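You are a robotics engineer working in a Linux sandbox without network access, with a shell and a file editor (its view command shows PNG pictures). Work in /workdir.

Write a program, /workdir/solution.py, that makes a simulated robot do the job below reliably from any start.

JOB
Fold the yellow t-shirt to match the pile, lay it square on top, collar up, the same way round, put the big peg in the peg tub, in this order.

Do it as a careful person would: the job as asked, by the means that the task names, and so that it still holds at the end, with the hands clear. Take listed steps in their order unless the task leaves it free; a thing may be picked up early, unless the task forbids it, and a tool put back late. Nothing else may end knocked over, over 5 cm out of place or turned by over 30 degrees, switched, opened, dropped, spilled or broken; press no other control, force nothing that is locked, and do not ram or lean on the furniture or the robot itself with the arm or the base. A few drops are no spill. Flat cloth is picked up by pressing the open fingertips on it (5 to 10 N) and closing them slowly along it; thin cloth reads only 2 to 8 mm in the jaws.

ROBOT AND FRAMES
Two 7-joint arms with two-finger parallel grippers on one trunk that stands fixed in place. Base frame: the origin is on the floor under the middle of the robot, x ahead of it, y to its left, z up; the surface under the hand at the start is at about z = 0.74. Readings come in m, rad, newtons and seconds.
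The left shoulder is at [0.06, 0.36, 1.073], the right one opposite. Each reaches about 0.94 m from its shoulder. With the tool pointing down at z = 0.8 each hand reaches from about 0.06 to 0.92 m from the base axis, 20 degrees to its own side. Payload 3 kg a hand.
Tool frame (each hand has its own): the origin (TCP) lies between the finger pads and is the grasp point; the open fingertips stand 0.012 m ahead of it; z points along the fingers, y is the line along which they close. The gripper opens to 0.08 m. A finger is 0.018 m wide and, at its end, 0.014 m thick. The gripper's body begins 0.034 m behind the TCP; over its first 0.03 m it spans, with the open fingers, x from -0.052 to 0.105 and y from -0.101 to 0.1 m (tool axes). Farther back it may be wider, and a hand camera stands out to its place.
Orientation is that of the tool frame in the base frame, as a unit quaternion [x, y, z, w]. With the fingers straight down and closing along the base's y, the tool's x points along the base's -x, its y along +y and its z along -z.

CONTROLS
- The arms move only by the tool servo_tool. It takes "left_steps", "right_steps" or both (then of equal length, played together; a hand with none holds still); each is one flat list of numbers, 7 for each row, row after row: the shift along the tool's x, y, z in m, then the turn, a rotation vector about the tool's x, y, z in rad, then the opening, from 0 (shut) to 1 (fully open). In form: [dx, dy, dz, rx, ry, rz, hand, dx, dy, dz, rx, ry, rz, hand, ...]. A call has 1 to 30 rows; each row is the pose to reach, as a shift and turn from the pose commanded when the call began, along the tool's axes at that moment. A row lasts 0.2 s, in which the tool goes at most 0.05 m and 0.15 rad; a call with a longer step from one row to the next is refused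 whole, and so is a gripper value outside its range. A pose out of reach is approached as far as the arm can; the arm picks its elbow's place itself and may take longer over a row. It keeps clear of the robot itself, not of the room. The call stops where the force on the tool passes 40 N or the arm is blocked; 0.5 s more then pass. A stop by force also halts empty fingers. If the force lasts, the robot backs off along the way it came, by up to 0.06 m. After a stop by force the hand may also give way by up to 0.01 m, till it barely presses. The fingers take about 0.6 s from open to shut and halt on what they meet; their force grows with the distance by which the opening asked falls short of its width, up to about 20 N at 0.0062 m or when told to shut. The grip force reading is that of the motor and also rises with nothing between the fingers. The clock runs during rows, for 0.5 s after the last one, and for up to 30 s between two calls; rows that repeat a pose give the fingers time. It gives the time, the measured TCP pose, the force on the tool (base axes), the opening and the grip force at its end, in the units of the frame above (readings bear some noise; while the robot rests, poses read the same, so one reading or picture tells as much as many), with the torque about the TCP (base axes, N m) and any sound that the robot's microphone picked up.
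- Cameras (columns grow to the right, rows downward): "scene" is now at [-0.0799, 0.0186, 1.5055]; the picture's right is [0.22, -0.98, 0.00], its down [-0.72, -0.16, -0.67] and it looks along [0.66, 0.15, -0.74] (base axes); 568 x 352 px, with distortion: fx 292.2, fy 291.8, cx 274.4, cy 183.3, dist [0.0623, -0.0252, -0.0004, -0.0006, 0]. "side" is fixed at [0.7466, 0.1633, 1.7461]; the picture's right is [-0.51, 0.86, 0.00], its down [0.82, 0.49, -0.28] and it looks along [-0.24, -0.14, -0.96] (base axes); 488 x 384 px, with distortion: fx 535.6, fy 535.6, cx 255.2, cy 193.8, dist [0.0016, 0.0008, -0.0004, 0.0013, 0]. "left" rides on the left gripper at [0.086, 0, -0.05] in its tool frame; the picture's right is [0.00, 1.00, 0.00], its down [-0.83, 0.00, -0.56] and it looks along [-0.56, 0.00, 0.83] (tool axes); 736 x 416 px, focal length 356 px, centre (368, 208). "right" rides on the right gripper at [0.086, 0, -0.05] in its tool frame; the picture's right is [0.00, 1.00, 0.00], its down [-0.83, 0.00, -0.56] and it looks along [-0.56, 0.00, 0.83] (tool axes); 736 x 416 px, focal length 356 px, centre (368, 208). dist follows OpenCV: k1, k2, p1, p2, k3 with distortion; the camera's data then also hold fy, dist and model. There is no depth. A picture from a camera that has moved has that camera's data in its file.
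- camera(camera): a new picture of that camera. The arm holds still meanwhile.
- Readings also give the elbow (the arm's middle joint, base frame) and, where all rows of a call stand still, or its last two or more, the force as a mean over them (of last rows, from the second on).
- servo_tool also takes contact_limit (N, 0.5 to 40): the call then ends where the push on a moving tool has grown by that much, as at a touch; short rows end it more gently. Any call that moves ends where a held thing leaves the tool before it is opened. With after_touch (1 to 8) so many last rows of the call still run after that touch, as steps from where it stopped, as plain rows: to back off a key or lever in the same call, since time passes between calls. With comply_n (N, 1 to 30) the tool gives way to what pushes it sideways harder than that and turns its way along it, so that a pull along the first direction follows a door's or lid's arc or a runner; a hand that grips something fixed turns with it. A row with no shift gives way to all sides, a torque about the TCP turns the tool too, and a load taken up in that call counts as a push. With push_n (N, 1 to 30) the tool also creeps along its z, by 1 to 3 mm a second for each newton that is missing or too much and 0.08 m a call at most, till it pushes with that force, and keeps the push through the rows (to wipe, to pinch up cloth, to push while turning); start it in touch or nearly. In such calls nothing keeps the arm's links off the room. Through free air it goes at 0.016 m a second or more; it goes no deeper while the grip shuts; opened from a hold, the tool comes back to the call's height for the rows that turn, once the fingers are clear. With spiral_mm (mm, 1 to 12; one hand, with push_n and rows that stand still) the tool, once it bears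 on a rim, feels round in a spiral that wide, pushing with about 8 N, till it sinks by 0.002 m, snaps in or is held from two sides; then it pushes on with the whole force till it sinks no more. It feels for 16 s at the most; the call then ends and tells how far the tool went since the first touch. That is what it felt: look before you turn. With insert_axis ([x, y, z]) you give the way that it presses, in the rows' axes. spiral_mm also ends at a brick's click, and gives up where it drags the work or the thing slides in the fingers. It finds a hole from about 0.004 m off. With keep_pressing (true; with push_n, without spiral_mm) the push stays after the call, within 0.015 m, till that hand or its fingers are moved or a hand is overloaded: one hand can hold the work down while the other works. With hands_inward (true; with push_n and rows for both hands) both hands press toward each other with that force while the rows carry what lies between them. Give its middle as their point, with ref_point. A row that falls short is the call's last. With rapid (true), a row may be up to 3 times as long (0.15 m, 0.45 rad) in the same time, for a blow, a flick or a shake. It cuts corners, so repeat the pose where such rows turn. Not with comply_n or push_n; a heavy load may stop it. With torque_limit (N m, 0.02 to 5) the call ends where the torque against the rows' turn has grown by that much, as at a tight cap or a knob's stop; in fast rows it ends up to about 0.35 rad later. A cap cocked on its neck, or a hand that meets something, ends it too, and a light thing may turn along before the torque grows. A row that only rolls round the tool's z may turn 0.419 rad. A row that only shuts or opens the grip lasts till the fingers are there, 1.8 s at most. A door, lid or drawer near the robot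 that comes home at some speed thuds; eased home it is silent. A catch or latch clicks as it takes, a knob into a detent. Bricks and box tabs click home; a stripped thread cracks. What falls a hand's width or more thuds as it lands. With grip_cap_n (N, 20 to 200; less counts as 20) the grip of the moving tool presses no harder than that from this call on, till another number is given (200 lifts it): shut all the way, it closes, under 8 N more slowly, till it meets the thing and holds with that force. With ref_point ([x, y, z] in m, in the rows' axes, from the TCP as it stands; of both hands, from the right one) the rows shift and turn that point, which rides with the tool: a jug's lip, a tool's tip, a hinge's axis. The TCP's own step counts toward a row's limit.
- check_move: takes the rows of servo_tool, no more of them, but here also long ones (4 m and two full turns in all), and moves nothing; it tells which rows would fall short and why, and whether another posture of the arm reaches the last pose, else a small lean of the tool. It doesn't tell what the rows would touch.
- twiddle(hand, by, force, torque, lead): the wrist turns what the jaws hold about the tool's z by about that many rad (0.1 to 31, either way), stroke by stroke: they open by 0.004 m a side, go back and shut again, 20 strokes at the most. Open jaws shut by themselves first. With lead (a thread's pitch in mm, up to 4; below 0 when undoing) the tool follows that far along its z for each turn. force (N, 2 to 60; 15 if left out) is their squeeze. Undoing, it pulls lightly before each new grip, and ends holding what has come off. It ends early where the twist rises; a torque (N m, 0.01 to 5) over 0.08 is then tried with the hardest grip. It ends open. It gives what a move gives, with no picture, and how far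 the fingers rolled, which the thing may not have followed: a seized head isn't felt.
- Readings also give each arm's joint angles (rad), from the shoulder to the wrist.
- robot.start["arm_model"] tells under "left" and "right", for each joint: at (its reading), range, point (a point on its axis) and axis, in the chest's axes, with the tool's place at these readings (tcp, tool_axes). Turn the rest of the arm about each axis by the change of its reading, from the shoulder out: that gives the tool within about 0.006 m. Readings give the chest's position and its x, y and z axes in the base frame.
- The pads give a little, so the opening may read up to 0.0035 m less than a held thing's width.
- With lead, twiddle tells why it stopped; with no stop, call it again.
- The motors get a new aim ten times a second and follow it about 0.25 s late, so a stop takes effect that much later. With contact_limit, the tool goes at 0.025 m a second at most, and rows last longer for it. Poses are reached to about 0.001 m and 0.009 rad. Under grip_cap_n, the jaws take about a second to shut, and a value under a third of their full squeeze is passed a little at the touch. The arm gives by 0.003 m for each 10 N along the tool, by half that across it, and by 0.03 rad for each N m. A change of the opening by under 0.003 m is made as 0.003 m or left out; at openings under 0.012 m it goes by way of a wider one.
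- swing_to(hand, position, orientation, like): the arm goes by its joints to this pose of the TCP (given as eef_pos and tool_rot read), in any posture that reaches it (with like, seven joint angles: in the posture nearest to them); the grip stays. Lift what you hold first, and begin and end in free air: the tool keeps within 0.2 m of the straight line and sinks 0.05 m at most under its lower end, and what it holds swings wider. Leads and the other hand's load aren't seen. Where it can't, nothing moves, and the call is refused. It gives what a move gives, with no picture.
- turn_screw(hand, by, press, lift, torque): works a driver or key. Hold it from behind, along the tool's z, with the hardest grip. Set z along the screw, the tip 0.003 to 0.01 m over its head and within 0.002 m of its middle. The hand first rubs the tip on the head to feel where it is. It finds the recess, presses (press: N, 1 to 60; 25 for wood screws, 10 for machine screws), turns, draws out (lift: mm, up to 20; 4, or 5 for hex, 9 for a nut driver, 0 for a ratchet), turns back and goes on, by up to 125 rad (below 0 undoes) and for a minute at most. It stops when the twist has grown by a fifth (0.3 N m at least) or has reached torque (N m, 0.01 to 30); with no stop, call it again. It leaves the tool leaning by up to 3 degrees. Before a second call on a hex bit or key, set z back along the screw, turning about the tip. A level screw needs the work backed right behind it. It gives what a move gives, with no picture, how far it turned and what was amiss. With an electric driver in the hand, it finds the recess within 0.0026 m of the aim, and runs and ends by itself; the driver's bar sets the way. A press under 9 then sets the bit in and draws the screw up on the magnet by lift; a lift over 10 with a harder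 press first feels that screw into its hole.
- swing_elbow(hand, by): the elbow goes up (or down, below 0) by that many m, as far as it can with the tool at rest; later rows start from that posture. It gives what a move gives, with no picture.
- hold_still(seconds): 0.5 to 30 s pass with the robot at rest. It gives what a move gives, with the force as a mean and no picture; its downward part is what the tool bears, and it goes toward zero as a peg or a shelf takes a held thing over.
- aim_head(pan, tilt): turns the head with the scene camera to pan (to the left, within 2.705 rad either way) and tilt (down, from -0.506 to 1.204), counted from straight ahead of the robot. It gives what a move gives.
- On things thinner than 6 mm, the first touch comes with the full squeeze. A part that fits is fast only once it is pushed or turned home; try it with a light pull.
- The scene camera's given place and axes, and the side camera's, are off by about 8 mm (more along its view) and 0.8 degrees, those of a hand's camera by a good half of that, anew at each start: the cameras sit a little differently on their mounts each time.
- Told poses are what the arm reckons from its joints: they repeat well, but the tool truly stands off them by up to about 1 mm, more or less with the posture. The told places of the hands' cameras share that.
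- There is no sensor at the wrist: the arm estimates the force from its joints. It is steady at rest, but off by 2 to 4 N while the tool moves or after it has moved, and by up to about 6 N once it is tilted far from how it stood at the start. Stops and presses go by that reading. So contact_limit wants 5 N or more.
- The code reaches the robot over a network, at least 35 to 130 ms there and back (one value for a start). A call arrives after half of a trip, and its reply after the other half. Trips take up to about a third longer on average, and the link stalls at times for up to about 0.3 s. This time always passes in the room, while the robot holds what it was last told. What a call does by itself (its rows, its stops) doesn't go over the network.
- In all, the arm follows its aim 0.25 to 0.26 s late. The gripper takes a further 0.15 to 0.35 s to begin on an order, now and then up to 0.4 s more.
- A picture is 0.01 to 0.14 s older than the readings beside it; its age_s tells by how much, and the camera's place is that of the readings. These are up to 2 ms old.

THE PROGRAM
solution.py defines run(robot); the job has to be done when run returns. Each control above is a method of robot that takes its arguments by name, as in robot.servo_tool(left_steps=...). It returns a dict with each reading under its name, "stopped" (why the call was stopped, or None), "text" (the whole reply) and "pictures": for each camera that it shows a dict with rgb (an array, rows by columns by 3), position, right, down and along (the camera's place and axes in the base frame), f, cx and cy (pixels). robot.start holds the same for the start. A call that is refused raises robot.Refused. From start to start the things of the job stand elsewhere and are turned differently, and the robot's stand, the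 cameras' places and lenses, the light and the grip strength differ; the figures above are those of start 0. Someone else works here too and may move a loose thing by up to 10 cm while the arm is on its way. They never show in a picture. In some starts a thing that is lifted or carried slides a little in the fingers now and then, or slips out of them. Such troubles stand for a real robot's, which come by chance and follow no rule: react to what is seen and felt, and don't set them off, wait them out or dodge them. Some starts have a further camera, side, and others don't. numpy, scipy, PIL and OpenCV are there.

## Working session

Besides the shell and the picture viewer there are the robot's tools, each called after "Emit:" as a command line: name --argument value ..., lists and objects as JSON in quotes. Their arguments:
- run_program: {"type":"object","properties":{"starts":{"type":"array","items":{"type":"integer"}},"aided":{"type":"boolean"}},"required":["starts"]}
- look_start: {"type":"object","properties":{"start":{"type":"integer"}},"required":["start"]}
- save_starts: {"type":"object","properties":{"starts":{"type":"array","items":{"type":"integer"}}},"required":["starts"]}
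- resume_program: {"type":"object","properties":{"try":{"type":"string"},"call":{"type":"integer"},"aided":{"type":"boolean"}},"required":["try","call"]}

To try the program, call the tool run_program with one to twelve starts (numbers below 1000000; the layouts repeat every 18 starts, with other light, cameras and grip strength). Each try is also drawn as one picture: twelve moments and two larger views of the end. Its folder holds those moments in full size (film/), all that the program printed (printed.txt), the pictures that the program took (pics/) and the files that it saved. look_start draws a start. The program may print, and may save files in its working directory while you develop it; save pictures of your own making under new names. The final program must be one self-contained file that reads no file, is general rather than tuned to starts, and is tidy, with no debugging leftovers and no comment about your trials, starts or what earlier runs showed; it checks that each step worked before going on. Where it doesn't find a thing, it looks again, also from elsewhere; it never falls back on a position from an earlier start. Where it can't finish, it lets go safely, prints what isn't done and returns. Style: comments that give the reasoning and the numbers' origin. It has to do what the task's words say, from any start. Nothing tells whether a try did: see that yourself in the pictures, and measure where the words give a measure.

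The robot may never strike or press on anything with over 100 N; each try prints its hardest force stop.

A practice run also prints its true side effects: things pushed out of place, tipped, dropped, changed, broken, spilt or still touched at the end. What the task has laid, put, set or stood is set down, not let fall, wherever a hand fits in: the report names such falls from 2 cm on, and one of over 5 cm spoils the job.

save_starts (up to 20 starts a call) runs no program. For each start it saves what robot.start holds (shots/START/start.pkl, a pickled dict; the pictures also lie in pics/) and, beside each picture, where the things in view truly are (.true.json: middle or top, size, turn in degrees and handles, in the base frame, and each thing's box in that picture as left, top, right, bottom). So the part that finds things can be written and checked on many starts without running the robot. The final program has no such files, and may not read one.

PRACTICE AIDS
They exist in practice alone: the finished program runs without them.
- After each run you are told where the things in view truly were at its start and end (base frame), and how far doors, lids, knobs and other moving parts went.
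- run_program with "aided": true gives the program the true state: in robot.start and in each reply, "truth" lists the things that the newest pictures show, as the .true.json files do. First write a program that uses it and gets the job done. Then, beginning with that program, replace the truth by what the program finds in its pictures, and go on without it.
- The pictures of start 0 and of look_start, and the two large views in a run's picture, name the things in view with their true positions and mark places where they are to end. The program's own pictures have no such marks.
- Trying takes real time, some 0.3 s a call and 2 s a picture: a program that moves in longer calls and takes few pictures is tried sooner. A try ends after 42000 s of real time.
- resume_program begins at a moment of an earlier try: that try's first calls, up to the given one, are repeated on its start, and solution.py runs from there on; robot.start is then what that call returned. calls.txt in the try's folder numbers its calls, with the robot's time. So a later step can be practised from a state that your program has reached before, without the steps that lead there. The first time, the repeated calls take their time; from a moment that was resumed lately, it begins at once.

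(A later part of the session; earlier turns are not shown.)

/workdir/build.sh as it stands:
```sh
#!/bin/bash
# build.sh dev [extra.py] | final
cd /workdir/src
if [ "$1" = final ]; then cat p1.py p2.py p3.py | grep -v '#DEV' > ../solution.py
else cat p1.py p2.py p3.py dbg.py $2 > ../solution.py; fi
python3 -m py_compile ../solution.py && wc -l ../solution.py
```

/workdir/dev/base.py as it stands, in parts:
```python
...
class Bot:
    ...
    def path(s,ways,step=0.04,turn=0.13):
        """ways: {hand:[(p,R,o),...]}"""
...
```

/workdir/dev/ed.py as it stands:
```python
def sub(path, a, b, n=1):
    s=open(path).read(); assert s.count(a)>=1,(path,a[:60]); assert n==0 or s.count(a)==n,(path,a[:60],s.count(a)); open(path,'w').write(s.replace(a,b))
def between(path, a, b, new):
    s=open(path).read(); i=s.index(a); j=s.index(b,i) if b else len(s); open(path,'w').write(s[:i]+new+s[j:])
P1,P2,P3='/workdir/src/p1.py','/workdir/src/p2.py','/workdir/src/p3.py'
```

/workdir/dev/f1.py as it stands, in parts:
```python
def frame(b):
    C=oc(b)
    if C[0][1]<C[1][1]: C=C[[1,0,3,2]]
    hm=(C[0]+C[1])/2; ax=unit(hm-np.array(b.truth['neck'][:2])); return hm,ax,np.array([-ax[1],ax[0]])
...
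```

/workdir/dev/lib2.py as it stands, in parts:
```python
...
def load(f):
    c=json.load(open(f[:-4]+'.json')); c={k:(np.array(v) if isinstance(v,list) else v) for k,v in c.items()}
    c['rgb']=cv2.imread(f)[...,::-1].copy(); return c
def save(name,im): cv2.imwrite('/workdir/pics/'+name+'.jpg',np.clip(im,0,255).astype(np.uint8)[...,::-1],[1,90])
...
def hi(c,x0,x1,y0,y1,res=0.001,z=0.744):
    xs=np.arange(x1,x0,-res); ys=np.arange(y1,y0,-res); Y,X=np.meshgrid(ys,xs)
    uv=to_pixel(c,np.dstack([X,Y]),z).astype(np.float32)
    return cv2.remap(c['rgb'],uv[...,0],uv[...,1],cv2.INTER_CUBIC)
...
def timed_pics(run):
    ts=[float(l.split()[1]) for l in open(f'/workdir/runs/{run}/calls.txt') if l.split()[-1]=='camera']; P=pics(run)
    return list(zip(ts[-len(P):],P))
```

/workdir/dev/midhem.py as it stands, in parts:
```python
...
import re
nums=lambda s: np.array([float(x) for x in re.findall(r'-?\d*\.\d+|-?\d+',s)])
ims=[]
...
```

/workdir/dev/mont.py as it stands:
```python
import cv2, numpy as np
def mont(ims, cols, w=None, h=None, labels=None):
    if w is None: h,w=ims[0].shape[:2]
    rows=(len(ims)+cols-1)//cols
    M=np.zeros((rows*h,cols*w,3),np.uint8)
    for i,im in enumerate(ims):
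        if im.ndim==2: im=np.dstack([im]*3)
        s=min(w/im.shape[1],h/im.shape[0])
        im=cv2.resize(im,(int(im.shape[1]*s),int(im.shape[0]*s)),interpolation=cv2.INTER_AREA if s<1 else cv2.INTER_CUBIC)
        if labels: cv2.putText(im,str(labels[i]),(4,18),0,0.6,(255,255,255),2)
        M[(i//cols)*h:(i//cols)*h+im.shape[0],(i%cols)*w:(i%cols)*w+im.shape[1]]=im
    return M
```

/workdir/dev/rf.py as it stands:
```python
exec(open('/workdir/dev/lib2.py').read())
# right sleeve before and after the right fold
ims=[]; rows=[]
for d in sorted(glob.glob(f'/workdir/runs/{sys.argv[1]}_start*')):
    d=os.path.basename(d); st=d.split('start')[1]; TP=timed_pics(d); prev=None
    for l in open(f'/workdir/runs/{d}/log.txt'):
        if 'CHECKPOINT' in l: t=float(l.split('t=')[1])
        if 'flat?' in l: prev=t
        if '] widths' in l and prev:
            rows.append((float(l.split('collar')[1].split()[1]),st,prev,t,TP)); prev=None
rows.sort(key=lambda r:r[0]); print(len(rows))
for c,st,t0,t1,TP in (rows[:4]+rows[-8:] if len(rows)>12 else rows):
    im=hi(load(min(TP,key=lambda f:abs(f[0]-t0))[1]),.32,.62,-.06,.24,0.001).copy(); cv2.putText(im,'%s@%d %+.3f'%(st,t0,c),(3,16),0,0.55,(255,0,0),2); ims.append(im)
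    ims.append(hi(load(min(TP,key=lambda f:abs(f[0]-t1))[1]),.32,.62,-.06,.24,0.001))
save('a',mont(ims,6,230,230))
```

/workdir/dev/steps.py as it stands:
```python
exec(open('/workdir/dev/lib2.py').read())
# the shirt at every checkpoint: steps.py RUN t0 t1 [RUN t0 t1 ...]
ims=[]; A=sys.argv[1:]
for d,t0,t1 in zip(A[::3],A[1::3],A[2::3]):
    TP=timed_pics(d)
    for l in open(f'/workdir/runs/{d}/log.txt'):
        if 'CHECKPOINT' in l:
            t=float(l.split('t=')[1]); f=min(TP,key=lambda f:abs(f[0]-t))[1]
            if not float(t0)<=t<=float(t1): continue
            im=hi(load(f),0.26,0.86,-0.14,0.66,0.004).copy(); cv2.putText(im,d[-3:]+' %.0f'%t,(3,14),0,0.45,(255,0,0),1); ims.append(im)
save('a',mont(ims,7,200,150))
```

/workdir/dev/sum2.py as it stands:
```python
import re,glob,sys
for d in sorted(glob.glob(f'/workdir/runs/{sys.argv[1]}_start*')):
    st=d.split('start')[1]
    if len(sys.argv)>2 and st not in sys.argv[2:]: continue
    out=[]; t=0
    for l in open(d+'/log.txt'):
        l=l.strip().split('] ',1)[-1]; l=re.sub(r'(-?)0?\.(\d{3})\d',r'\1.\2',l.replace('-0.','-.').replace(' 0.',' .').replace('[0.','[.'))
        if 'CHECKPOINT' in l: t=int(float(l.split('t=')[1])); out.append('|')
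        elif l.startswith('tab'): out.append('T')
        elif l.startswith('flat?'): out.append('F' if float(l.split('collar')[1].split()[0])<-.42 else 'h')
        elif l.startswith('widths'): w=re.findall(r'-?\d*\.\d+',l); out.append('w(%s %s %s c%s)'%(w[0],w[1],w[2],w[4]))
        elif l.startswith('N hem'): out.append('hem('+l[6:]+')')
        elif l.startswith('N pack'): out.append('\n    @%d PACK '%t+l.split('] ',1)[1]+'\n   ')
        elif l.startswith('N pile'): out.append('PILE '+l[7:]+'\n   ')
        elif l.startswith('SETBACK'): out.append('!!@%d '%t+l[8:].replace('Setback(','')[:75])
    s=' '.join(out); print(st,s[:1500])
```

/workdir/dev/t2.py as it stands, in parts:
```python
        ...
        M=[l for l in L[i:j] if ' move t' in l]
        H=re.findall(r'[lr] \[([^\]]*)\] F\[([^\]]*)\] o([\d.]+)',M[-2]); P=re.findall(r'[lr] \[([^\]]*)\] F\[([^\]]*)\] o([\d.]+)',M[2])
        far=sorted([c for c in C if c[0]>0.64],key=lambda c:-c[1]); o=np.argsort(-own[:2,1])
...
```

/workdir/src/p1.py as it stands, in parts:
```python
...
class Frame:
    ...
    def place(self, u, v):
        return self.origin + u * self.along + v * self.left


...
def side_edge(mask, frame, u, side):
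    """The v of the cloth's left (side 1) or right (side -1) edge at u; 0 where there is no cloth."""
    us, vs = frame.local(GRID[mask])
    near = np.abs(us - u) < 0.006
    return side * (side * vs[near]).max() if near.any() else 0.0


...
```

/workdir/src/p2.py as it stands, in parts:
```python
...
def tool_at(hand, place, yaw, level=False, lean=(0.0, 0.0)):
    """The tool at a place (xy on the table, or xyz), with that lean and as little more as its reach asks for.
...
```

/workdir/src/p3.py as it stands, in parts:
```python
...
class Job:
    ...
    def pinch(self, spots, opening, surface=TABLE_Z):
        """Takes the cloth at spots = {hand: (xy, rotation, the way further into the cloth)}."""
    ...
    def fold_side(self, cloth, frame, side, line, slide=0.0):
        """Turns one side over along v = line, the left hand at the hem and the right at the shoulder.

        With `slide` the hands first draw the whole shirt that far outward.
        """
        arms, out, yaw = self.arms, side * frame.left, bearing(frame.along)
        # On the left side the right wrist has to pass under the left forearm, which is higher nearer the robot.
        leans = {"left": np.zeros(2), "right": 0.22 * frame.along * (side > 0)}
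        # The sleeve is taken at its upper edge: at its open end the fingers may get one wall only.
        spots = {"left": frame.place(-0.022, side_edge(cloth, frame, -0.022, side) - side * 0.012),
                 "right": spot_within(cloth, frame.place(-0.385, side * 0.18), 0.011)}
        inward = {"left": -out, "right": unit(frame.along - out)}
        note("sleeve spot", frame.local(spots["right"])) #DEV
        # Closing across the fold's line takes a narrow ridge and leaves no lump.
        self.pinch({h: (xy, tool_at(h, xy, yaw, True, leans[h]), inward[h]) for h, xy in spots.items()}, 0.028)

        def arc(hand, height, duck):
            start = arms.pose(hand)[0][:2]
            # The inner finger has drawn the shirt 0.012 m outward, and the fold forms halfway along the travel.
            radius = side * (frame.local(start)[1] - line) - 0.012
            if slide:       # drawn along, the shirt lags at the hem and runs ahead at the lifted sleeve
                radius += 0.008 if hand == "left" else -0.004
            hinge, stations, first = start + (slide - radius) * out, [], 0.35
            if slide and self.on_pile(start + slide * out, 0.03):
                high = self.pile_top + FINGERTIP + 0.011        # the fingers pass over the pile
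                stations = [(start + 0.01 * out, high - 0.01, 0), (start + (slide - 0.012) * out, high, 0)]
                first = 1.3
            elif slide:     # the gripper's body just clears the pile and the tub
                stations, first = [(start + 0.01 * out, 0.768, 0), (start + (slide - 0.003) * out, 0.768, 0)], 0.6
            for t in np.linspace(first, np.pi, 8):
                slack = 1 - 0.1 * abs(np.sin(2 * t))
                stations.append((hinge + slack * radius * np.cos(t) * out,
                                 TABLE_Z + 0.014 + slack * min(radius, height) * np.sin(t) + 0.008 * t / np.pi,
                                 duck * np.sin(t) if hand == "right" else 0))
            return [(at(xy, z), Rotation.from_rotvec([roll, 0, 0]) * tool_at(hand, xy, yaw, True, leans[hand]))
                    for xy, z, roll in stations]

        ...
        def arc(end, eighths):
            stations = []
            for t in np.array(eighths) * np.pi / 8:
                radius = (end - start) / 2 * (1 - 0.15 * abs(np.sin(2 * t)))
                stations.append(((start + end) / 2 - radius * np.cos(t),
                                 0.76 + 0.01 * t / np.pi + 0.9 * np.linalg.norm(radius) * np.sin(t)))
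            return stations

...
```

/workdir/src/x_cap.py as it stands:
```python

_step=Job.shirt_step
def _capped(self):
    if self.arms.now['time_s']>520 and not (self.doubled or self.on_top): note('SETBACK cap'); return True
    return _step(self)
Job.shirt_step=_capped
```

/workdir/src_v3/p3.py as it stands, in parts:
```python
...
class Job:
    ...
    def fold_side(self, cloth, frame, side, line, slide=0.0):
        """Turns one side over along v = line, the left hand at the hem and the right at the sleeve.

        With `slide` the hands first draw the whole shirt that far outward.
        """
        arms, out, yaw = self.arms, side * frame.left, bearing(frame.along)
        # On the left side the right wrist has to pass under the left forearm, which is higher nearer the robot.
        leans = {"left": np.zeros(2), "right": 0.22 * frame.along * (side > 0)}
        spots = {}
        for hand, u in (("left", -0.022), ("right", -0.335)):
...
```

Emit:
run_program --starts '[594,595,597,599,601,602,603,605,607,608,609,611]' --aided true

```text
start 594: the program ran to its end; ended at 589 s after 270 calls; force stops 0; side effects: none; picture: runs/035_start594/film.png
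truly, at the start (base frame, m): yellow t-shirt middle [0.519, 0.344, 0.762], its own corners (two of the hem, then the upper outer ends) [[0.47, 0.318, 0.743], [0.523, 0.35, 0.742], [0.555, 0.283, 0.741], [0.47, 0.456, 0.742]], the middle of its top edge [0.563, 0.381, 0.742], 22% lying open; big peg middle [0.694, -0.053, 0.748], turned -11.0 degrees; peg tub top [0.65, -0.256, 0.744], turned 26.0 degrees; folded yellow t-shirt middle [0.41, -0.269, 0.771], turned -92.0 degrees; peg tub middle [0.65, -0.256, 0.765], turned 26.0 degrees; folded yellow t-shirt middle [0.409, -0.28, 0.75], turned -95.0 degrees
truly, at the end (base frame, m): yellow t-shirt middle [0.492, 0.193, 0.75], its own corners (two of the hem, then the upper outer ends) [[0.403, 0.406, 0.742], [0.608, 0.215, 0.751], [0.387, -0.048, 0.759], [0.651, 0.317, 0.741]], the middle of its top edge [0.569, 0.073, 0.742], 51% lying open; big peg middle [0.651, -0.256, 0.752], turned 89.0 degrees; peg tub top [0.65, -0.256, 0.744], turned 26.0 degrees

start 595: the program ran to its end; ended at 568 s after 257 calls; force stops 0; side effects: none; picture: runs/035_start595/film.png
truly, at the start (base frame, m): yellow t-shirt middle [0.578, 0.22, 0.762], its own corners (two of the hem, then the upper outer ends) [[0.542, 0.178, 0.743], [0.579, 0.227, 0.742], [0.634, 0.178, 0.741], [0.49, 0.306, 0.741]], the middle of its top edge [0.605, 0.271, 0.742], 22% lying open; big peg middle [0.707, -0.155, 0.748], turned -16.0 degrees; peg tub top [0.68, -0.37, 0.744], turned -90.0 degrees; folded yellow t-shirt middle [0.459, -0.298, 0.771], turned -87.0 degrees; folded yellow t-shirt middle [0.46, -0.305, 0.75], turned -89.0 degrees; peg tub middle [0.68, -0.37, 0.765], turned -90.0 degrees
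truly, at the end (base frame, m): yellow t-shirt middle [0.422, 0.169, 0.749], its own corners (two of the hem, then the upper outer ends) [[0.566, 0.374, 0.742], [0.313, 0.268, 0.746], [0.361, 0.01, 0.763], [0.409, 0.325, 0.749]], the middle of its top edge [0.428, 0.074, 0.757], 45% lying open; big peg middle [0.681, -0.369, 0.752], turned -17.0 degrees; peg tub top [0.68, -0.37, 0.744], turned -90.0 degrees

start 597: the program ran to its end; ended at 570 s after 266 calls; force stops 0; side effects: none; picture: runs/035_start597/film.png
truly, at the start (base frame, m): yellow t-shirt middle [0.387, 0.136, 0.762], its own corners (two of the hem, then the upper outer ends) [[0.332, 0.128, 0.743], [0.392, 0.14, 0.742], [0.4, 0.067, 0.741], [0.379, 0.259, 0.742]], the middle of its top edge [0.441, 0.156, 0.742], 22% lying open; big peg middle [0.76, -0.246, 0.748], turned -3.0 degrees; peg tub top [0.58, -0.47, 0.744], turned -90.0 degrees; peg tub middle [0.58, -0.47, 0.765], turned -90.0 degrees; folded yellow t-shirt middle [0.364, -0.337, 0.771], turned -88.0 degrees; folded yellow t-shirt middle [0.364, -0.345, 0.75], turned -91.0 degrees
truly, at the end (base frame, m): yellow t-shirt middle [0.511, 0.185, 0.749], its own corners (two of the hem, then the upper outer ends) [[0.395, 0.429, 0.751], [0.603, 0.221, 0.749], [0.394, -0.041, 0.757], [0.695, 0.286, 0.747]], the middle of its top edge [0.573, 0.054, 0.742], 54% lying open; big peg middle [0.582, -0.47, 0.752], turned 117.0 degrees; peg tub top [0.58, -0.47, 0.744], turned -90.0 degrees

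start 599: the program ran to its end; ended at 602 s after 272 calls; force stops 0; side effects: none; picture: runs/035_start599/film.png
truly, at the start (base frame, m): yellow t-shirt middle [0.539, 0.324, 0.762], its own corners (two of the hem, then the upper outer ends) [[0.485, 0.312, 0.743], [0.544, 0.329, 0.742], [0.559, 0.257, 0.741], [0.518, 0.446, 0.742]], the middle of its top edge [0.591, 0.35, 0.742], 22% lying open; big peg middle [0.831, -0.209, 0.748], turned 159.0 degrees; peg tub top [0.73, -0.32, 0.744], turned -90.0 degrees; folded yellow t-shirt middle [0.52, -0.198, 0.771], turned -88.0 degrees; folded yellow t-shirt middle [0.52, -0.205, 0.75], turned -90.0 degrees; peg tub middle [0.73, -0.32, 0.765], turned -90.0 degrees
truly, at the end (base frame, m): yellow t-shirt middle [0.505, 0.183, 0.749], its own corners (two of the hem, then the upper outer ends) [[0.399, 0.413, 0.757], [0.584, 0.238, 0.747], [0.414, -0.043, 0.752], [0.689, 0.284, 0.745]], the middle of its top edge [0.576, 0.048, 0.742], 55% lying open; big peg middle [0.731, -0.321, 0.752], turned -47.0 degrees; peg tub top [0.73, -0.32, 0.744], turned -90.0 degrees

start 601: the program ran to its end; ended at 576 s after 271 calls; force stops 0; side effects: none; picture: runs/035_start601/film.png
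truly, at the start (base frame, m): yellow t-shirt middle [0.594, 0.213, 0.762], its own corners (two of the hem, then the upper outer ends) [[0.54, 0.199, 0.743], [0.599, 0.219, 0.742], [0.616, 0.147, 0.741], [0.57, 0.334, 0.742]], the middle of its top edge [0.645, 0.241, 0.742], 22% lying open; big peg middle [0.65, -0.145, 0.748], turned -138.0 degrees; peg tub top [0.68, -0.37, 0.744], turned -90.0 degrees; folded yellow t-shirt middle [0.459, -0.281, 0.771], turned -94.0 degrees; folded yellow t-shirt middle [0.457, -0.294, 0.75], turned -97.0 degrees; peg tub middle [0.68, -0.37, 0.765], turned -90.0 degrees
truly, at the end (base frame, m): yellow t-shirt middle [0.487, 0.145, 0.749], its own corners (two of the hem, then the upper outer ends) [[0.584, 0.361, 0.742], [0.391, 0.343, 0.746], [0.484, 0.033, 0.749], [0.647, 0.064, 0.743]], the middle of its top edge [0.451, -0.037, 0.742], 69% lying open; big peg middle [0.68, -0.372, 0.752], turned 162.0 degrees; peg tub top [0.68, -0.37, 0.744], turned -90.0 degrees

start 602: the program ran to its end; ended at 581 s after 276 calls; force stops 0; side effects: none; picture: runs/035_start602/film.png
truly, at the start (base frame, m): yellow t-shirt middle [0.487, 0.113, 0.762], its own corners (two of the hem, then the upper outer ends) [[0.432, 0.105, 0.743], [0.492, 0.117, 0.742], [0.5, 0.044, 0.741], [0.478, 0.235, 0.742]], the middle of its top edge [0.541, 0.133, 0.742], 22% lying open; big peg middle [0.595, -0.121, 0.748], turned 50.0 degrees; peg tub top [0.63, -0.47, 0.744], turned -90.0 degrees; folded yellow t-shirt middle [0.424, -0.367, 0.771], turned -90.0 degrees; folded yellow t-shirt middle [0.423, -0.376, 0.75], turned -93.0 degrees; peg tub middle [0.63, -0.47, 0.765], turned -90.0 degrees
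truly, at the end (base frame, m): yellow t-shirt middle [0.487, 0.138, 0.748], its own corners (two of the hem, then the upper outer ends) [[0.581, 0.37, 0.742], [0.409, 0.271, 0.752], [0.464, 0.006, 0.751], [0.661, 0.053, 0.745]], the middle of its top edge [0.465, -0.046, 0.742], 69% lying open; big peg middle [0.63, -0.47, 0.752], turned 152.0 degrees; peg tub top [0.63, -0.47, 0.744], turned -90.0 degrees

start 603: the program ran to its end; ended at 577 s after 270 calls; force stops 0; side effects: none; picture: runs/035_start603/film.png
truly, at the start (base frame, m): yellow t-shirt middle [0.433, 0.315, 0.762], its own corners (two of the hem, then the upper outer ends) [[0.382, 0.292, 0.743], [0.437, 0.32, 0.742], [0.464, 0.252, 0.741], [0.39, 0.43, 0.742]], the middle of its top edge [0.479, 0.349, 0.742], 22% lying open; big peg middle [0.616, -0.028, 0.748], turned 124.0 degrees; peg tub top [0.58, -0.37, 0.744], turned -90.0 degrees; folded yellow t-shirt middle [0.402, -0.166, 0.771], turned -103.0 degrees; folded yellow t-shirt middle [0.399, -0.176, 0.75], turned -106.0 degrees; peg tub middle [0.58, -0.37, 0.765], turned -90.0 degrees
truly, at the end (base frame, m): yellow t-shirt middle [0.477, 0.183, 0.749], its own corners (two of the hem, then the upper outer ends) [[0.621, 0.153, 0.75], [0.403, -0.05, 0.744], [0.633, 0.051, 0.742], [0.384, 0.435, 0.75]], the middle of its top edge [0.558, 0.301, 0.742], 52% lying open; big peg middle [0.581, -0.372, 0.752], turned 97.0 degrees; peg tub top [0.58, -0.37, 0.744], turned -90.0 degrees

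start 605: the program ran to its end; ended at 571 s after 266 calls; force stops 1, the hardest at 40 N; side effects: none; picture: runs/035_start605/film.png
truly, at the start (base frame, m): yellow t-shirt middle [0.56, 0.16, 0.762], its own corners (two of the hem, then the upper outer ends) [[0.521, 0.12, 0.743], [0.562, 0.167, 0.742], [0.613, 0.114, 0.741], [0.478, 0.252, 0.742]], the middle of its top edge [0.591, 0.209, 0.742], 22% lying open; big peg middle [0.563, -0.169, 0.748], turned -4.0 degrees; peg tub top [0.63, -0.47, 0.744], turned -90.0 degrees; folded yellow t-shirt middle [0.403, -0.406, 0.771], turned -88.0 degrees; folded yellow t-shirt middle [0.402, -0.414, 0.75], turned -90.0 degrees; peg tub middle [0.63, -0.47, 0.765], turned -90.0 degrees
truly, at the end (base frame, m): yellow t-shirt middle [0.479, 0.168, 0.748], its own corners (two of the hem, then the upper outer ends) [[0.653, 0.005, 0.742], [0.692, 0.311, 0.743], [0.392, 0.411, 0.748], [0.379, -0.065, 0.748]], the middle of its top edge [0.469, 0.165, 0.769], 68% lying open; big peg middle [0.631, -0.469, 0.752], turned 153.0 degrees; peg tub top [0.63, -0.47, 0.744], turned -90.0 degrees

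start 607: the program ran to its end; ended at 600 s after 279 calls; force stops 0; side effects: none; picture: runs/035_start607/film.png
truly, at the start (base frame, m): yellow t-shirt middle [0.473, 0.352, 0.762], its own corners (two of the hem, then the upper outer ends) [[0.431, 0.315, 0.743], [0.475, 0.358, 0.742], [0.522, 0.302, 0.741], [0.397, 0.449, 0.742]], the middle of its top edge [0.506, 0.399, 0.742], 22% lying open; big peg middle [0.579, -0.128, 0.748], turned -101.0 degrees; peg tub top [0.63, -0.32, 0.744], turned -90.0 degrees; folded yellow t-shirt middle [0.399, -0.242, 0.771], turned -88.0 degrees; folded yellow t-shirt middle [0.398, -0.25, 0.75], turned -91.0 degrees; peg tub middle [0.63, -0.32, 0.765], turned -90.0 degrees
truly, at the end (base frame, m): yellow t-shirt middle [0.456, 0.17, 0.749], its own corners (two of the hem, then the upper outer ends) [[0.419, 0.352, 0.766], [0.547, 0.239, 0.76], [0.407, -0.02, 0.745], [0.618, 0.246, 0.741]], the middle of its top edge [0.544, 0.023, 0.742], 51% lying open; big peg middle [0.631, -0.32, 0.752], turned -29.0 degrees; peg tub top [0.63, -0.32, 0.744], turned -90.0 degrees

start 608: the program ran to its end; ended at 563 s after 262 calls; force stops 0; side effects: none; picture: runs/035_start608/film.png
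truly, at the start (base frame, m): yellow t-shirt middle [0.398, 0.307, 0.762], its own corners (two of the hem, then the upper outer ends) [[0.347, 0.285, 0.743], [0.402, 0.312, 0.742], [0.429, 0.244, 0.741], [0.356, 0.423, 0.742]], the middle of its top edge [0.444, 0.341, 0.742], 22% lying open; big peg middle [0.676, 0.022, 0.748], turned -56.0 degrees; peg tub top [0.58, -0.27, 0.744], turned -90.0 degrees; peg tub middle [0.58, -0.27, 0.765], turned -90.0 degrees; folded yellow t-shirt middle [0.367, -0.24, 0.771], turned -83.0 degrees; folded yellow t-shirt middle [0.37, -0.244, 0.75], turned -86.0 degrees
truly, at the end (base frame, m): yellow t-shirt middle [0.48, 0.163, 0.746], its own corners (two of the hem, then the upper outer ends) [[0.691, 0.321, 0.742], [0.67, 0.012, 0.742], [0.365, -0.043, 0.752], [0.4, 0.403, 0.749]], the middle of its top edge [0.468, 0.155, 0.751], 71% lying open; big peg middle [0.583, -0.27, 0.752], turned 175.0 degrees; peg tub top [0.58, -0.27, 0.744], turned -90.0 degrees

start 609: the program ran to its end; ended at 580 s after 280 calls; force stops 0; side effects: none; picture: runs/035_start609/film.png
truly, at the start (base frame, m): yellow t-shirt middle [0.392, 0.218, 0.762], its own corners (two of the hem, then the upper outer ends) [[0.341, 0.197, 0.743], [0.397, 0.223, 0.742], [0.422, 0.154, 0.741], [0.354, 0.335, 0.742]], the middle of its top edge [0.44, 0.25, 0.742], 22% lying open; big peg middle [0.593, -0.014, 0.748], turned -164.0 degrees; peg tub top [0.58, -0.37, 0.744], turned -90.0 degrees; peg tub middle [0.58, -0.37, 0.765], turned -90.0 degrees; folded yellow t-shirt middle [0.369, -0.32, 0.771], turned -88.0 degrees; folded yellow t-shirt middle [0.368, -0.327, 0.75], turned -90.0 degrees
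truly, at the end (base frame, m): yellow t-shirt middle [0.556, 0.094, 0.748], its own corners (two of the hem, then the upper outer ends) [[0.791, 0.149, 0.758], [0.769, 0.044, 0.767], [0.424, -0.006, 0.745], [0.433, 0.131, 0.754]], the middle of its top edge [0.358, 0.116, 0.742], 52% lying open; big peg middle [0.581, -0.369, 0.752], turned -14.0 degrees; peg tub top [0.58, -0.37, 0.744], turned -90.0 degrees

start 611: the program ran to its end; ended at 583 s after 267 calls; force stops 0; side effects: none; picture: runs/035_start611/film.png
truly, at the start (base frame, m): yellow t-shirt middle [0.627, 0.283, 0.762], its own corners (two of the hem, then the upper outer ends) [[0.572, 0.272, 0.743], [0.632, 0.288, 0.742], [0.645, 0.216, 0.741], [0.609, 0.405, 0.742]], the middle of its top edge [0.679, 0.308, 0.742], 22% lying open; big peg middle [0.811, -0.098, 0.748], turned -65.0 degrees; peg tub top [0.73, -0.32, 0.744], turned -90.0 degrees; folded yellow t-shirt middle [0.52, -0.155, 0.771], turned -88.0 degrees; folded yellow t-shirt middle [0.52, -0.162, 0.75], turned -90.0 degrees; peg tub middle [0.73, -0.32, 0.765], turned -90.0 degrees
truly, at the end (base frame, m): yellow t-shirt middle [0.581, 0.123, 0.745], its own corners (two of the hem, then the upper outer ends) [[0.805, 0.26, 0.747], [0.798, 0.051, 0.76], [0.471, -0.026, 0.741], [0.484, 0.355, 0.741]], the middle of its top edge [0.383, 0.111, 0.742], 81% lying open; big peg middle [0.729, -0.321, 0.752], turned -81.0 degrees; peg tub top [0.73, -0.321, 0.744], turned -90.0 degrees
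```

```bash
cd /workdir; python3 dev/sum2.py 035 | cut -c1-420; grep -h "sleeve spot" runs/035_start59[45]/log.txt
```

```text
594 T | T | h | F | T | | T | | h | F T | | h | F | F | F T !!@517 cap
595 T | T | | h | F | T | | T | h | F | w(.245 .259 .275 c.029) | w(.187 .182 .172 c.005) T | !!@504 cap
597 T | T | h | F | w(.244 .261 .273 c.025) | w(.194 .185 .171 c.005) T | | T | | T | | h | F | T !!@492 cap
599 T | T | h | F | T | | h | F | T | | h | F | w(.255 .265 .278 c.031) | w(.186 .184 .179 c.013) T !!@522 cap
601 T | T | h | F | T | h | F | T | | h | F | w(.252 .262 .279 c.029) | w(.191 .191 .187 c.017) T | !!@502 cap
602 T | T | h | F | w(.258 .264 .281 c.023) | w(.188 .182 .172 c.005) T | | T | | h | F | w(.265 .261 .272 c.009) | w(.187 .179 .170 c.005) T | !!@515 cap
603 T | T | h | F | T | | h | F | T | | T | | T !!@495 cap
605 T | T | h | F | T | | T | h | F | F | T | | T | !!@510 cap
607 T | T | h | F | w(.248 .255 .262 c.017) | w(.187 .186 .187 c.017) T | | T | | | F | w(.261 .263 .268 c.017) | T !!@513 cap
608 T | T | h | F | w(.247 .262 .281 c.023) | w(.186 .181 .174 c.005) T | | h | F | w(.259 .265 .263 c.013) | w(.200 .191 .182 c.011) T | !!@496 cap
609 T | T | | h | F | w(.252 .261 .278 c.021) | w(.191 .185 .175 c.007) T | | T | h | F T | h | F | w(.257 .260 .279 c.019) !!@507 cap
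611 T | T | | h | F | T | | h | F | T | | T | h | F !!@523 cap
[1139] sleeve spot [-0.3619 -0.1598]
[1987] sleeve spot [-0.3529 -0.1615]
[4871] sleeve spot [-0.3624 -0.1562]
[5358] sleeve spot [-0.3670 0.1707]
```

```bash
cd /workdir; sed -i 's/for c,st,t0,t1,TP in rows\[:4\]+rows\[-8:\]/for c,st,t0,t1,TP in (rows[:4]+rows[-8:] if len(rows)>12 else rows)/' dev/rf.py; python3 dev/steps.py 035_start594 0 600 035_start597 0 600
```

```text
(no output)
```

View /workdir/pics/a.jpg

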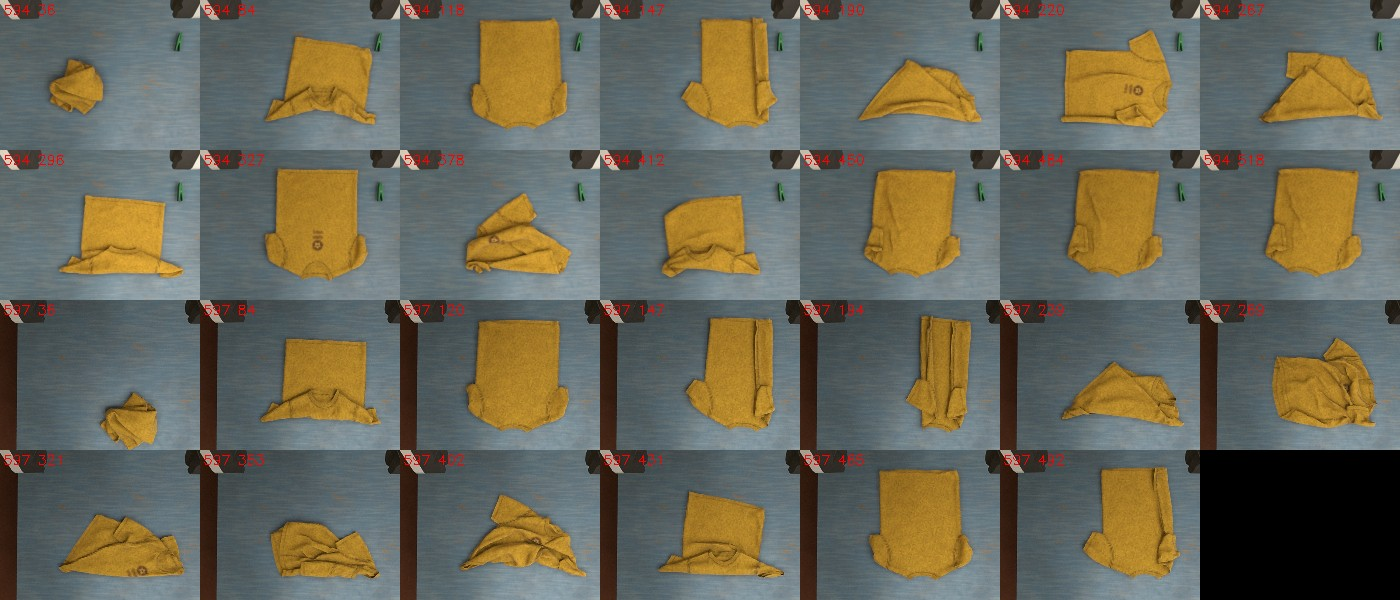

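```bash
cd /workdir; cat > dev/rf2.py <<'E'
exec(open('/workdir/dev/lib2.py').read())
import re
nums=lambda s: np.array([float(x) for x in re.findall(r'-?\d*\.\d+|-?\d+',s)])
# sleeve before (with true corner red, pinch blue) and after each side fold: rf2.py RUN side [starts]
ims=[]; side=int(sys.argv[2])
for d in sorted(glob.glob(f'/workdir/runs/{sys.argv[1]}_start*')):
    d=os.path.basename(d); st=d.split('start')[1]; TP=timed_pics(d); L=open(f'/workdir/runs/{d}/log.txt').read().split('\n')
    if sys.argv[3:] and st not in sys.argv[3:]: continue
    cps=[(k,float(l.split('t=')[1])) for k,l in enumerate(L) if 'CHECKPOINT' in l]
    for (k0,t0),(k1,t1) in zip(cps,cps[1:]):
        seg=L[k0:k1]
        if side<0 and not any('flat?' in l and float(l.split('collar')[1].split()[0])<-.42 for l in seg): continue
        if side>0 and not any('] widths' in l and nums(l.split('widths')[1])[0]>.22 for l in seg): continue
        if any('] tab' in l for l in seg): continue
        own=nums([l for l in L[:k0] if 'TRUTH' in l][-1].split('TRUTH')[1])[:12].reshape(4,3); c=own[2:][np.argmax(side*own[2:,1])]
        M=[l for l in seg if ' move t' in l]; H=[re.findall(r'[lr] \[([^\]]*)\] F\[([^\]]*)\] o([\d.]+)',m)[1] for m in M]
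        low=[nums(h[0]) for h in H if nums(h[0])[2]<0.765]
        if not low: continue
        q=c[:2]+(-0.005,-side*0.05); im=hi(load(min(TP,key=lambda f:abs(f[0]-t0))[1]),q[0]-.1,q[0]+.1,q[1]-.1,q[1]+.1,0.001).copy()
        for p,col in ((c,(255,0,0)),(low[0],(0,0,255))): cv2.circle(im,tuple(int(x) for x in ((q+.1-p[:2])/.001)[::-1]),3,col,-1)
        w=[l for l in L[k1:k1+3] if '] widths' in l]
        cv2.putText(im,'%s %s'%(st,'%+.3f'%nums(w[0].split('collar')[1])[1] if w else ''),(3,16),0,0.55,(255,0,0),2); ims.append(im)
        q=q+(0,-0.09 if side<0 else -0.04)*np.array([1,1])+(0,0.09 if side<0 else 0)
        ims.append(hi(load(min(TP,key=lambda f:abs(f[0]-t1))[1]),q[0]-.1,q[0]+.1,q[1]-.1,q[1]+.1,0.001)); break
save('a',mont(ims,6,240,240))
E
python3 dev/rf2.py 034 -1
```

```text
(no output)
```

View /workdir/pics/a.jpg

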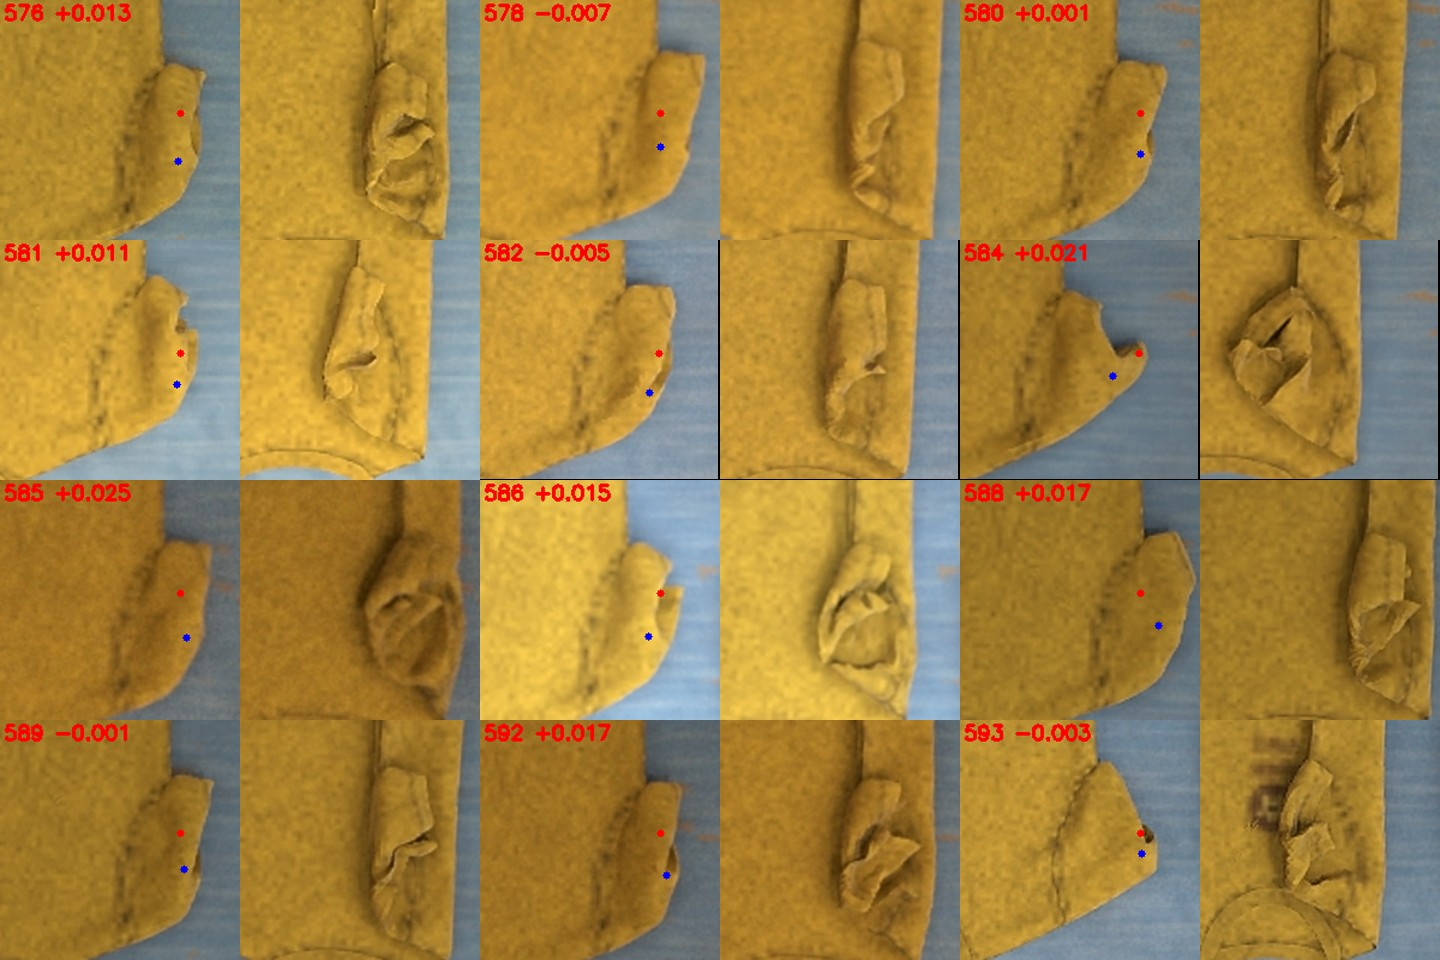

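```bash
cd /workdir; cat > dev/t4.py <<'E'
import re,glob,sys,numpy as np
nums=lambda s: np.array([float(x) for x in re.findall(r'-?\d*\.\d+|-?\d+',s)])
rows=[]
for b in sys.argv[1:]:
  for d in sorted(glob.glob(f'/workdir/runs/{b}_start*')):
    L=open(d+'/log.txt').read().split('\n'); half=nums([l for l in L if '] pile' in l][1].split('pile')[1])[4]/2+.002
    ev=[l for l in L if any(k in l for k in ('flat?','] widths','] tab','N pack','SETBACK'))]
    for i in range(len(ev)-1):
        if 'flat?' in ev[i] and '] widths' in ev[i+1]:
            f=nums(ev[i].split('flat?')[1]); w=nums(ev[i+1].split('widths')[1]); hem=w[0]+(w[0]-w[1])*.18-half-f[3]/2
            s='%s R hem %+.3f collar %+.3f'%(d[-3:],hem,w[4])
            if i+2<len(ev) and '] widths' in ev[i+2]:
                w2=nums(ev[i+2].split('widths')[1]); s+=' | L err %+.3f %+.3f %+.3f'%tuple(w2[:3]-2*half-np.clip(w[4],-.005,.005))+' c %+.3f off-centre %+.3f dyaw %+.1f'%(w2[4],w2[4]-(w2[2]/2-half),w2[6]-w[6])
                if i+3<len(ev) and 'N pack' in ev[i+3]:
                    p=ev[i+3].split('] ',2)[2]; s+=' | P '+' '.join(p.split()[1:4]+p.split()[5:7])
            rows.append((w[4],s))
for r in sorted(rows): print(r[1].replace('0.','.'))
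E
python3 dev/t4.py 034; echo; python3 dev/t4.py 035
```

```text
578 R hem -.003 collar -.007 | L err +.008 +.001 +.004 c -.005 off-centre -.005 dyaw +.5 | P .2197 .1865 .9223 [-.0151 -.0068]
582 R hem +.009 collar -.005 | L err +.008 -.005 -.004 c -.001 off-centre +.003 dyaw +1.2 | P .2131 .1912 .9417 [-.0164 .0017]
580 R hem +.007 collar -.003 | L err +.006 +.004 +.011 c -.001 off-centre -.005 dyaw +.3 | P .2121 .1911 .9272 [-.0193 .0005]
593 R hem -.004 collar -.003 | L err +.003 -.005 -.019 c -.005 off-centre +.006 dyaw -.8 | P .2161 .1932 .9194 False collar
580 R hem +.008 collar -.001 | L err -.001 -.009 -.002 c +.005 off-centre +.007 dyaw +1.1 | P .2155 .1943 .9077 False collar
581 R hem +.001 collar -.001 | L err -.003 +.002 -.000 c -.001 off-centre -.000 dyaw +.8 | P .2153 .1867 .9364 False collar
581 R hem +.006 collar -.001 | L err -.009 -.013 -.021 c -.001 off-centre +.010 dyaw -.9 | P .2200 .1760 .9362 [-.0205 .0108]
586 R hem -.001 collar -.001 | L err +.001 -.004 -.004 c +.005 off-centre +.008 dyaw +.7 | P .2152 .1908 .9377 [-.0190 .0043]
589 R hem -.006 collar -.001 | L err +.002 +.000 +.003 c +.007 off-centre +.006 dyaw +1.2 | P .2180 .2200 .8570 [-.0300 -.0007]
580 R hem -.001 collar +.001 | L err -.002 -.005 -.007 c +.009 off-centre +.012 dyaw +1.3 | P .2160 .1868 .9407 [-.0181 .0020]
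578 R hem -.016 collar +.005 | L err +.008 +.004 -.002 c +.005 off-centre +.004 dyaw -.1 | P .2147 .1996 .9339 [-.0219 -.0061]
578 R hem -.000 collar +.011 | L err -.006 -.011 -.018 c +.005 off-centre +.012 dyaw -1.7 | P .2122 .1845 .9460 [-.0233 .0114]
581 R hem -.007 collar +.011 | L err -.001 -.012 -.021 c +.005 off-centre +.013 dyaw -2.4
576 R hem +.005 collar +.013 | L err +.003 -.000 -.005 c +.017 off-centre +.017 dyaw +.5 | P .2140 .1960 .9463 [-.0167 .0091]
586 R hem +.000 collar +.015 | L err -.002 -.002 -.008 c +.023 off-centre +.025 dyaw +.8 | P .2209 .1971 .9137 [-.0255 .0130]
578 R hem -.002 collar +.017 | L err +.004 +.001 -.000 c +.019 off-centre +.017 dyaw +.6 | P .2127 .1928 .9318 False collar
588 R hem +.005 collar +.017 | L err +.003 -.004 -.007 c +.019 off-centre +.020 dyaw +.4 | P .2206 .1987 .9177 [-.0178 .0147]
592 R hem -.004 collar +.017 | L err +.000 -.007 -.008 c +.019 off-centre +.021 dyaw +.8 | P .2200 .1900 .9334 [-.0199 .0056]
593 R hem +.005 collar +.017 | L err +.003 -.005 -.007 c +.017 off-centre +.018 dyaw -.7 | P .2173 .1989 .9403 [-.0199 .0054]
581 R hem +.004 collar +.019 | L err -.004 -.013 -.022 c +.007 off-centre +.016 dyaw -.6 | P .2221 .1869 .9120 [-.0220 .0139]
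584 R hem +.005 collar +.021 | L err -.000 -.010 -.019 c +.001 off-centre +.008 dyaw -3.0 | P .2180 .1840 .9209 [-.0164 .0118]
585 R hem +.002 collar +.025 | L err -.003 -.012 -.020 c +.011 off-centre +.019 dyaw -1.3 | P .2300 .1960 .9134 [-.0215 .0159]
589 R hem +.002 collar +.039 | L err +.000 -.001 -.009 c +.019 off-centre +.021 dyaw +.2 | P .2120 .1940 .9095 [-.0130 .0134]

602 R hem +.016 collar +.009 | L err -.001 -.010 -.019 c +.005 off-centre +.012 dyaw -2.8
608 R hem +.006 collar +.013 | L err +.005 -.004 -.014 c +.011 off-centre +.016 dyaw -2.4
607 R hem +.012 collar +.017
607 R hem -.005 collar +.017 | L err -.006 -.006 -.005 c +.017 off-centre +.017 dyaw +.5
609 R hem +.004 collar +.019
609 R hem -.001 collar +.021 | L err -.001 -.007 -.016 c +.007 off-centre +.013 dyaw -2.5
602 R hem +.006 collar +.023 | L err -.001 -.007 -.017 c +.005 off-centre +.011 dyaw -2.6
608 R hem -.011 collar +.023 | L err -.009 -.014 -.021 c +.005 off-centre +.013 dyaw -3.5
597 R hem -.011 collar +.025 | L err +.005 -.005 -.019 c +.005 off-centre +.012 dyaw -3.5
595 R hem -.006 collar +.029 | L err -.006 -.010 -.021 c +.005 off-centre +.013 dyaw -3.6
601 R hem -.003 collar +.029 | L err -.003 -.003 -.007 c +.017 off-centre +.018 dyaw -.8
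599 R hem +.001 collar +.031 | L err -.009 -.010 -.016 c +.013 off-centre +.018 dyaw -1.4
```

```bash
cd /workdir; cat > /tmp/e5.py <<'E'
exec(open('/workdir/dev/ed.py').read())
between(P3,'        # The sleeve is taken at its upper edge','        def arc(hand','''        # Closing across the edge takes a narrow ridge and leaves no lump. The sleeve is taken
        # by its end, or it would stay behind and stick out of the fold.
        spots = {h: frame.place(u, side_edge(cloth, frame, u, side) - side * 0.012)
                 for h, u in (("left", -0.022), ("right", -0.335))}
        self.pinch({h: (xy, tool_at(h, xy, yaw, True, leans[h]), -out) for h, xy in spots.items()}, 0.028)

''')
sub(P3,"the left hand at the hem and the right at the shoulder.","the left hand at the hem and the right at the sleeve.")
sub(P3,'''            if slide:       # drawn along, the shirt lags at the hem and runs ahead at the lifted sleeve
                radius += 0.008 if hand == "left" else -0.004
''','''            if slide:       # drawn along, the shirt lags behind the hands
                radius += 0.009 if hand == "left" else 0.003
            elif hand == "right":       # the sleeve's weight tows the fold inward
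                radius -= 0.005
''')
E
python3 /tmp/e5.py; sed -i 's/>520/>300/' src/x_cap.py; ./build.sh dev x_cap.py
```

```text
1372 ../solution.py
```

Emit:
run_program --starts '[594,597,603]' --aided true

```text
start 594: the program ran to its end; ended at 292 s after 146 calls; force stops 0; side effects: none; picture: runs/036_start594/film.png
truly, at the start (base frame, m): yellow t-shirt middle [0.519, 0.344, 0.762], its own corners (two of the hem, then the upper outer ends) [[0.47, 0.318, 0.743], [0.523, 0.35, 0.742], [0.555, 0.283, 0.741], [0.47, 0.456, 0.742]], the middle of its top edge [0.563, 0.381, 0.742], 22% lying open; big peg middle [0.694, -0.053, 0.748], turned -11.0 degrees; peg tub top [0.65, -0.256, 0.744], turned 26.0 degrees; folded yellow t-shirt middle [0.41, -0.269, 0.771], turned -92.0 degrees; peg tub middle [0.65, -0.256, 0.765], turned 26.0 degrees; folded yellow t-shirt middle [0.409, -0.28, 0.75], turned -95.0 degrees
truly, at the end (base frame, m): yellow t-shirt middle [0.402, -0.267, 0.795], its own corners (two of the hem, then the upper outer ends) [[0.492, -0.223, 0.793], [0.483, -0.301, 0.792], [0.408, -0.295, 0.8], [0.409, -0.202, 0.79]], the middle of its top edge [0.499, -0.247, 0.783], 27% lying open; big peg middle [0.651, -0.256, 0.752], turned -5.0 degrees; peg tub top [0.65, -0.256, 0.744], turned 26.0 degrees

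start 597: the program ran to its end; ended at 295 s after 146 calls; force stops 0; side effects: none; picture: runs/036_start597/film.png
truly, at the start (base frame, m): yellow t-shirt middle [0.387, 0.136, 0.762], its own corners (two of the hem, then the upper outer ends) [[0.332, 0.128, 0.743], [0.392, 0.14, 0.742], [0.4, 0.067, 0.741], [0.379, 0.259, 0.742]], the middle of its top edge [0.441, 0.156, 0.742], 22% lying open; big peg middle [0.76, -0.246, 0.748], turned -3.0 degrees; peg tub top [0.58, -0.47, 0.744], turned -90.0 degrees; peg tub middle [0.58, -0.47, 0.765], turned -90.0 degrees; folded yellow t-shirt middle [0.364, -0.337, 0.771], turned -88.0 degrees; folded yellow t-shirt middle [0.364, -0.345, 0.75], turned -91.0 degrees
truly, at the end (base frame, m): yellow t-shirt middle [0.353, -0.338, 0.796], its own corners (two of the hem, then the upper outer ends) [[0.452, -0.31, 0.795], [0.45, -0.359, 0.789], [0.347, -0.416, 0.792], [0.343, -0.272, 0.79]], the middle of its top edge [0.457, -0.324, 0.783], 25% lying open; big peg middle [0.582, -0.472, 0.752], turned 117.0 degrees; peg tub top [0.58, -0.47, 0.744], turned -90.0 degrees

start 603: the program ran to its end; ended at 342 s after 167 calls; force stops 0; side effects: none; picture: runs/036_start603/film.png
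truly, at the start (base frame, m): yellow t-shirt middle [0.433, 0.315, 0.762], its own corners (two of the hem, then the upper outer ends) [[0.382, 0.292, 0.743], [0.437, 0.32, 0.742], [0.464, 0.252, 0.741], [0.39, 0.43, 0.742]], the middle of its top edge [0.479, 0.349, 0.742], 22% lying open; big peg middle [0.616, -0.028, 0.748], turned 124.0 degrees; peg tub top [0.58, -0.37, 0.744], turned -90.0 degrees; folded yellow t-shirt middle [0.402, -0.166, 0.771], turned -103.0 degrees; folded yellow t-shirt middle [0.399, -0.176, 0.75], turned -106.0 degrees; peg tub middle [0.58, -0.37, 0.765], turned -90.0 degrees
truly, at the end (base frame, m): yellow t-shirt middle [0.475, 0.163, 0.749], its own corners (two of the hem, then the upper outer ends) [[0.421, 0.418, 0.757], [0.623, 0.292, 0.742], [0.525, -0.021, 0.749], [0.56, 0.168, 0.741]], the middle of its top edge [0.405, -0.012, 0.742], 54% lying open; big peg middle [0.581, -0.372, 0.752], turned 97.0 degrees; peg tub top [0.58, -0.37, 0.744], turned -90.0 degrees
```

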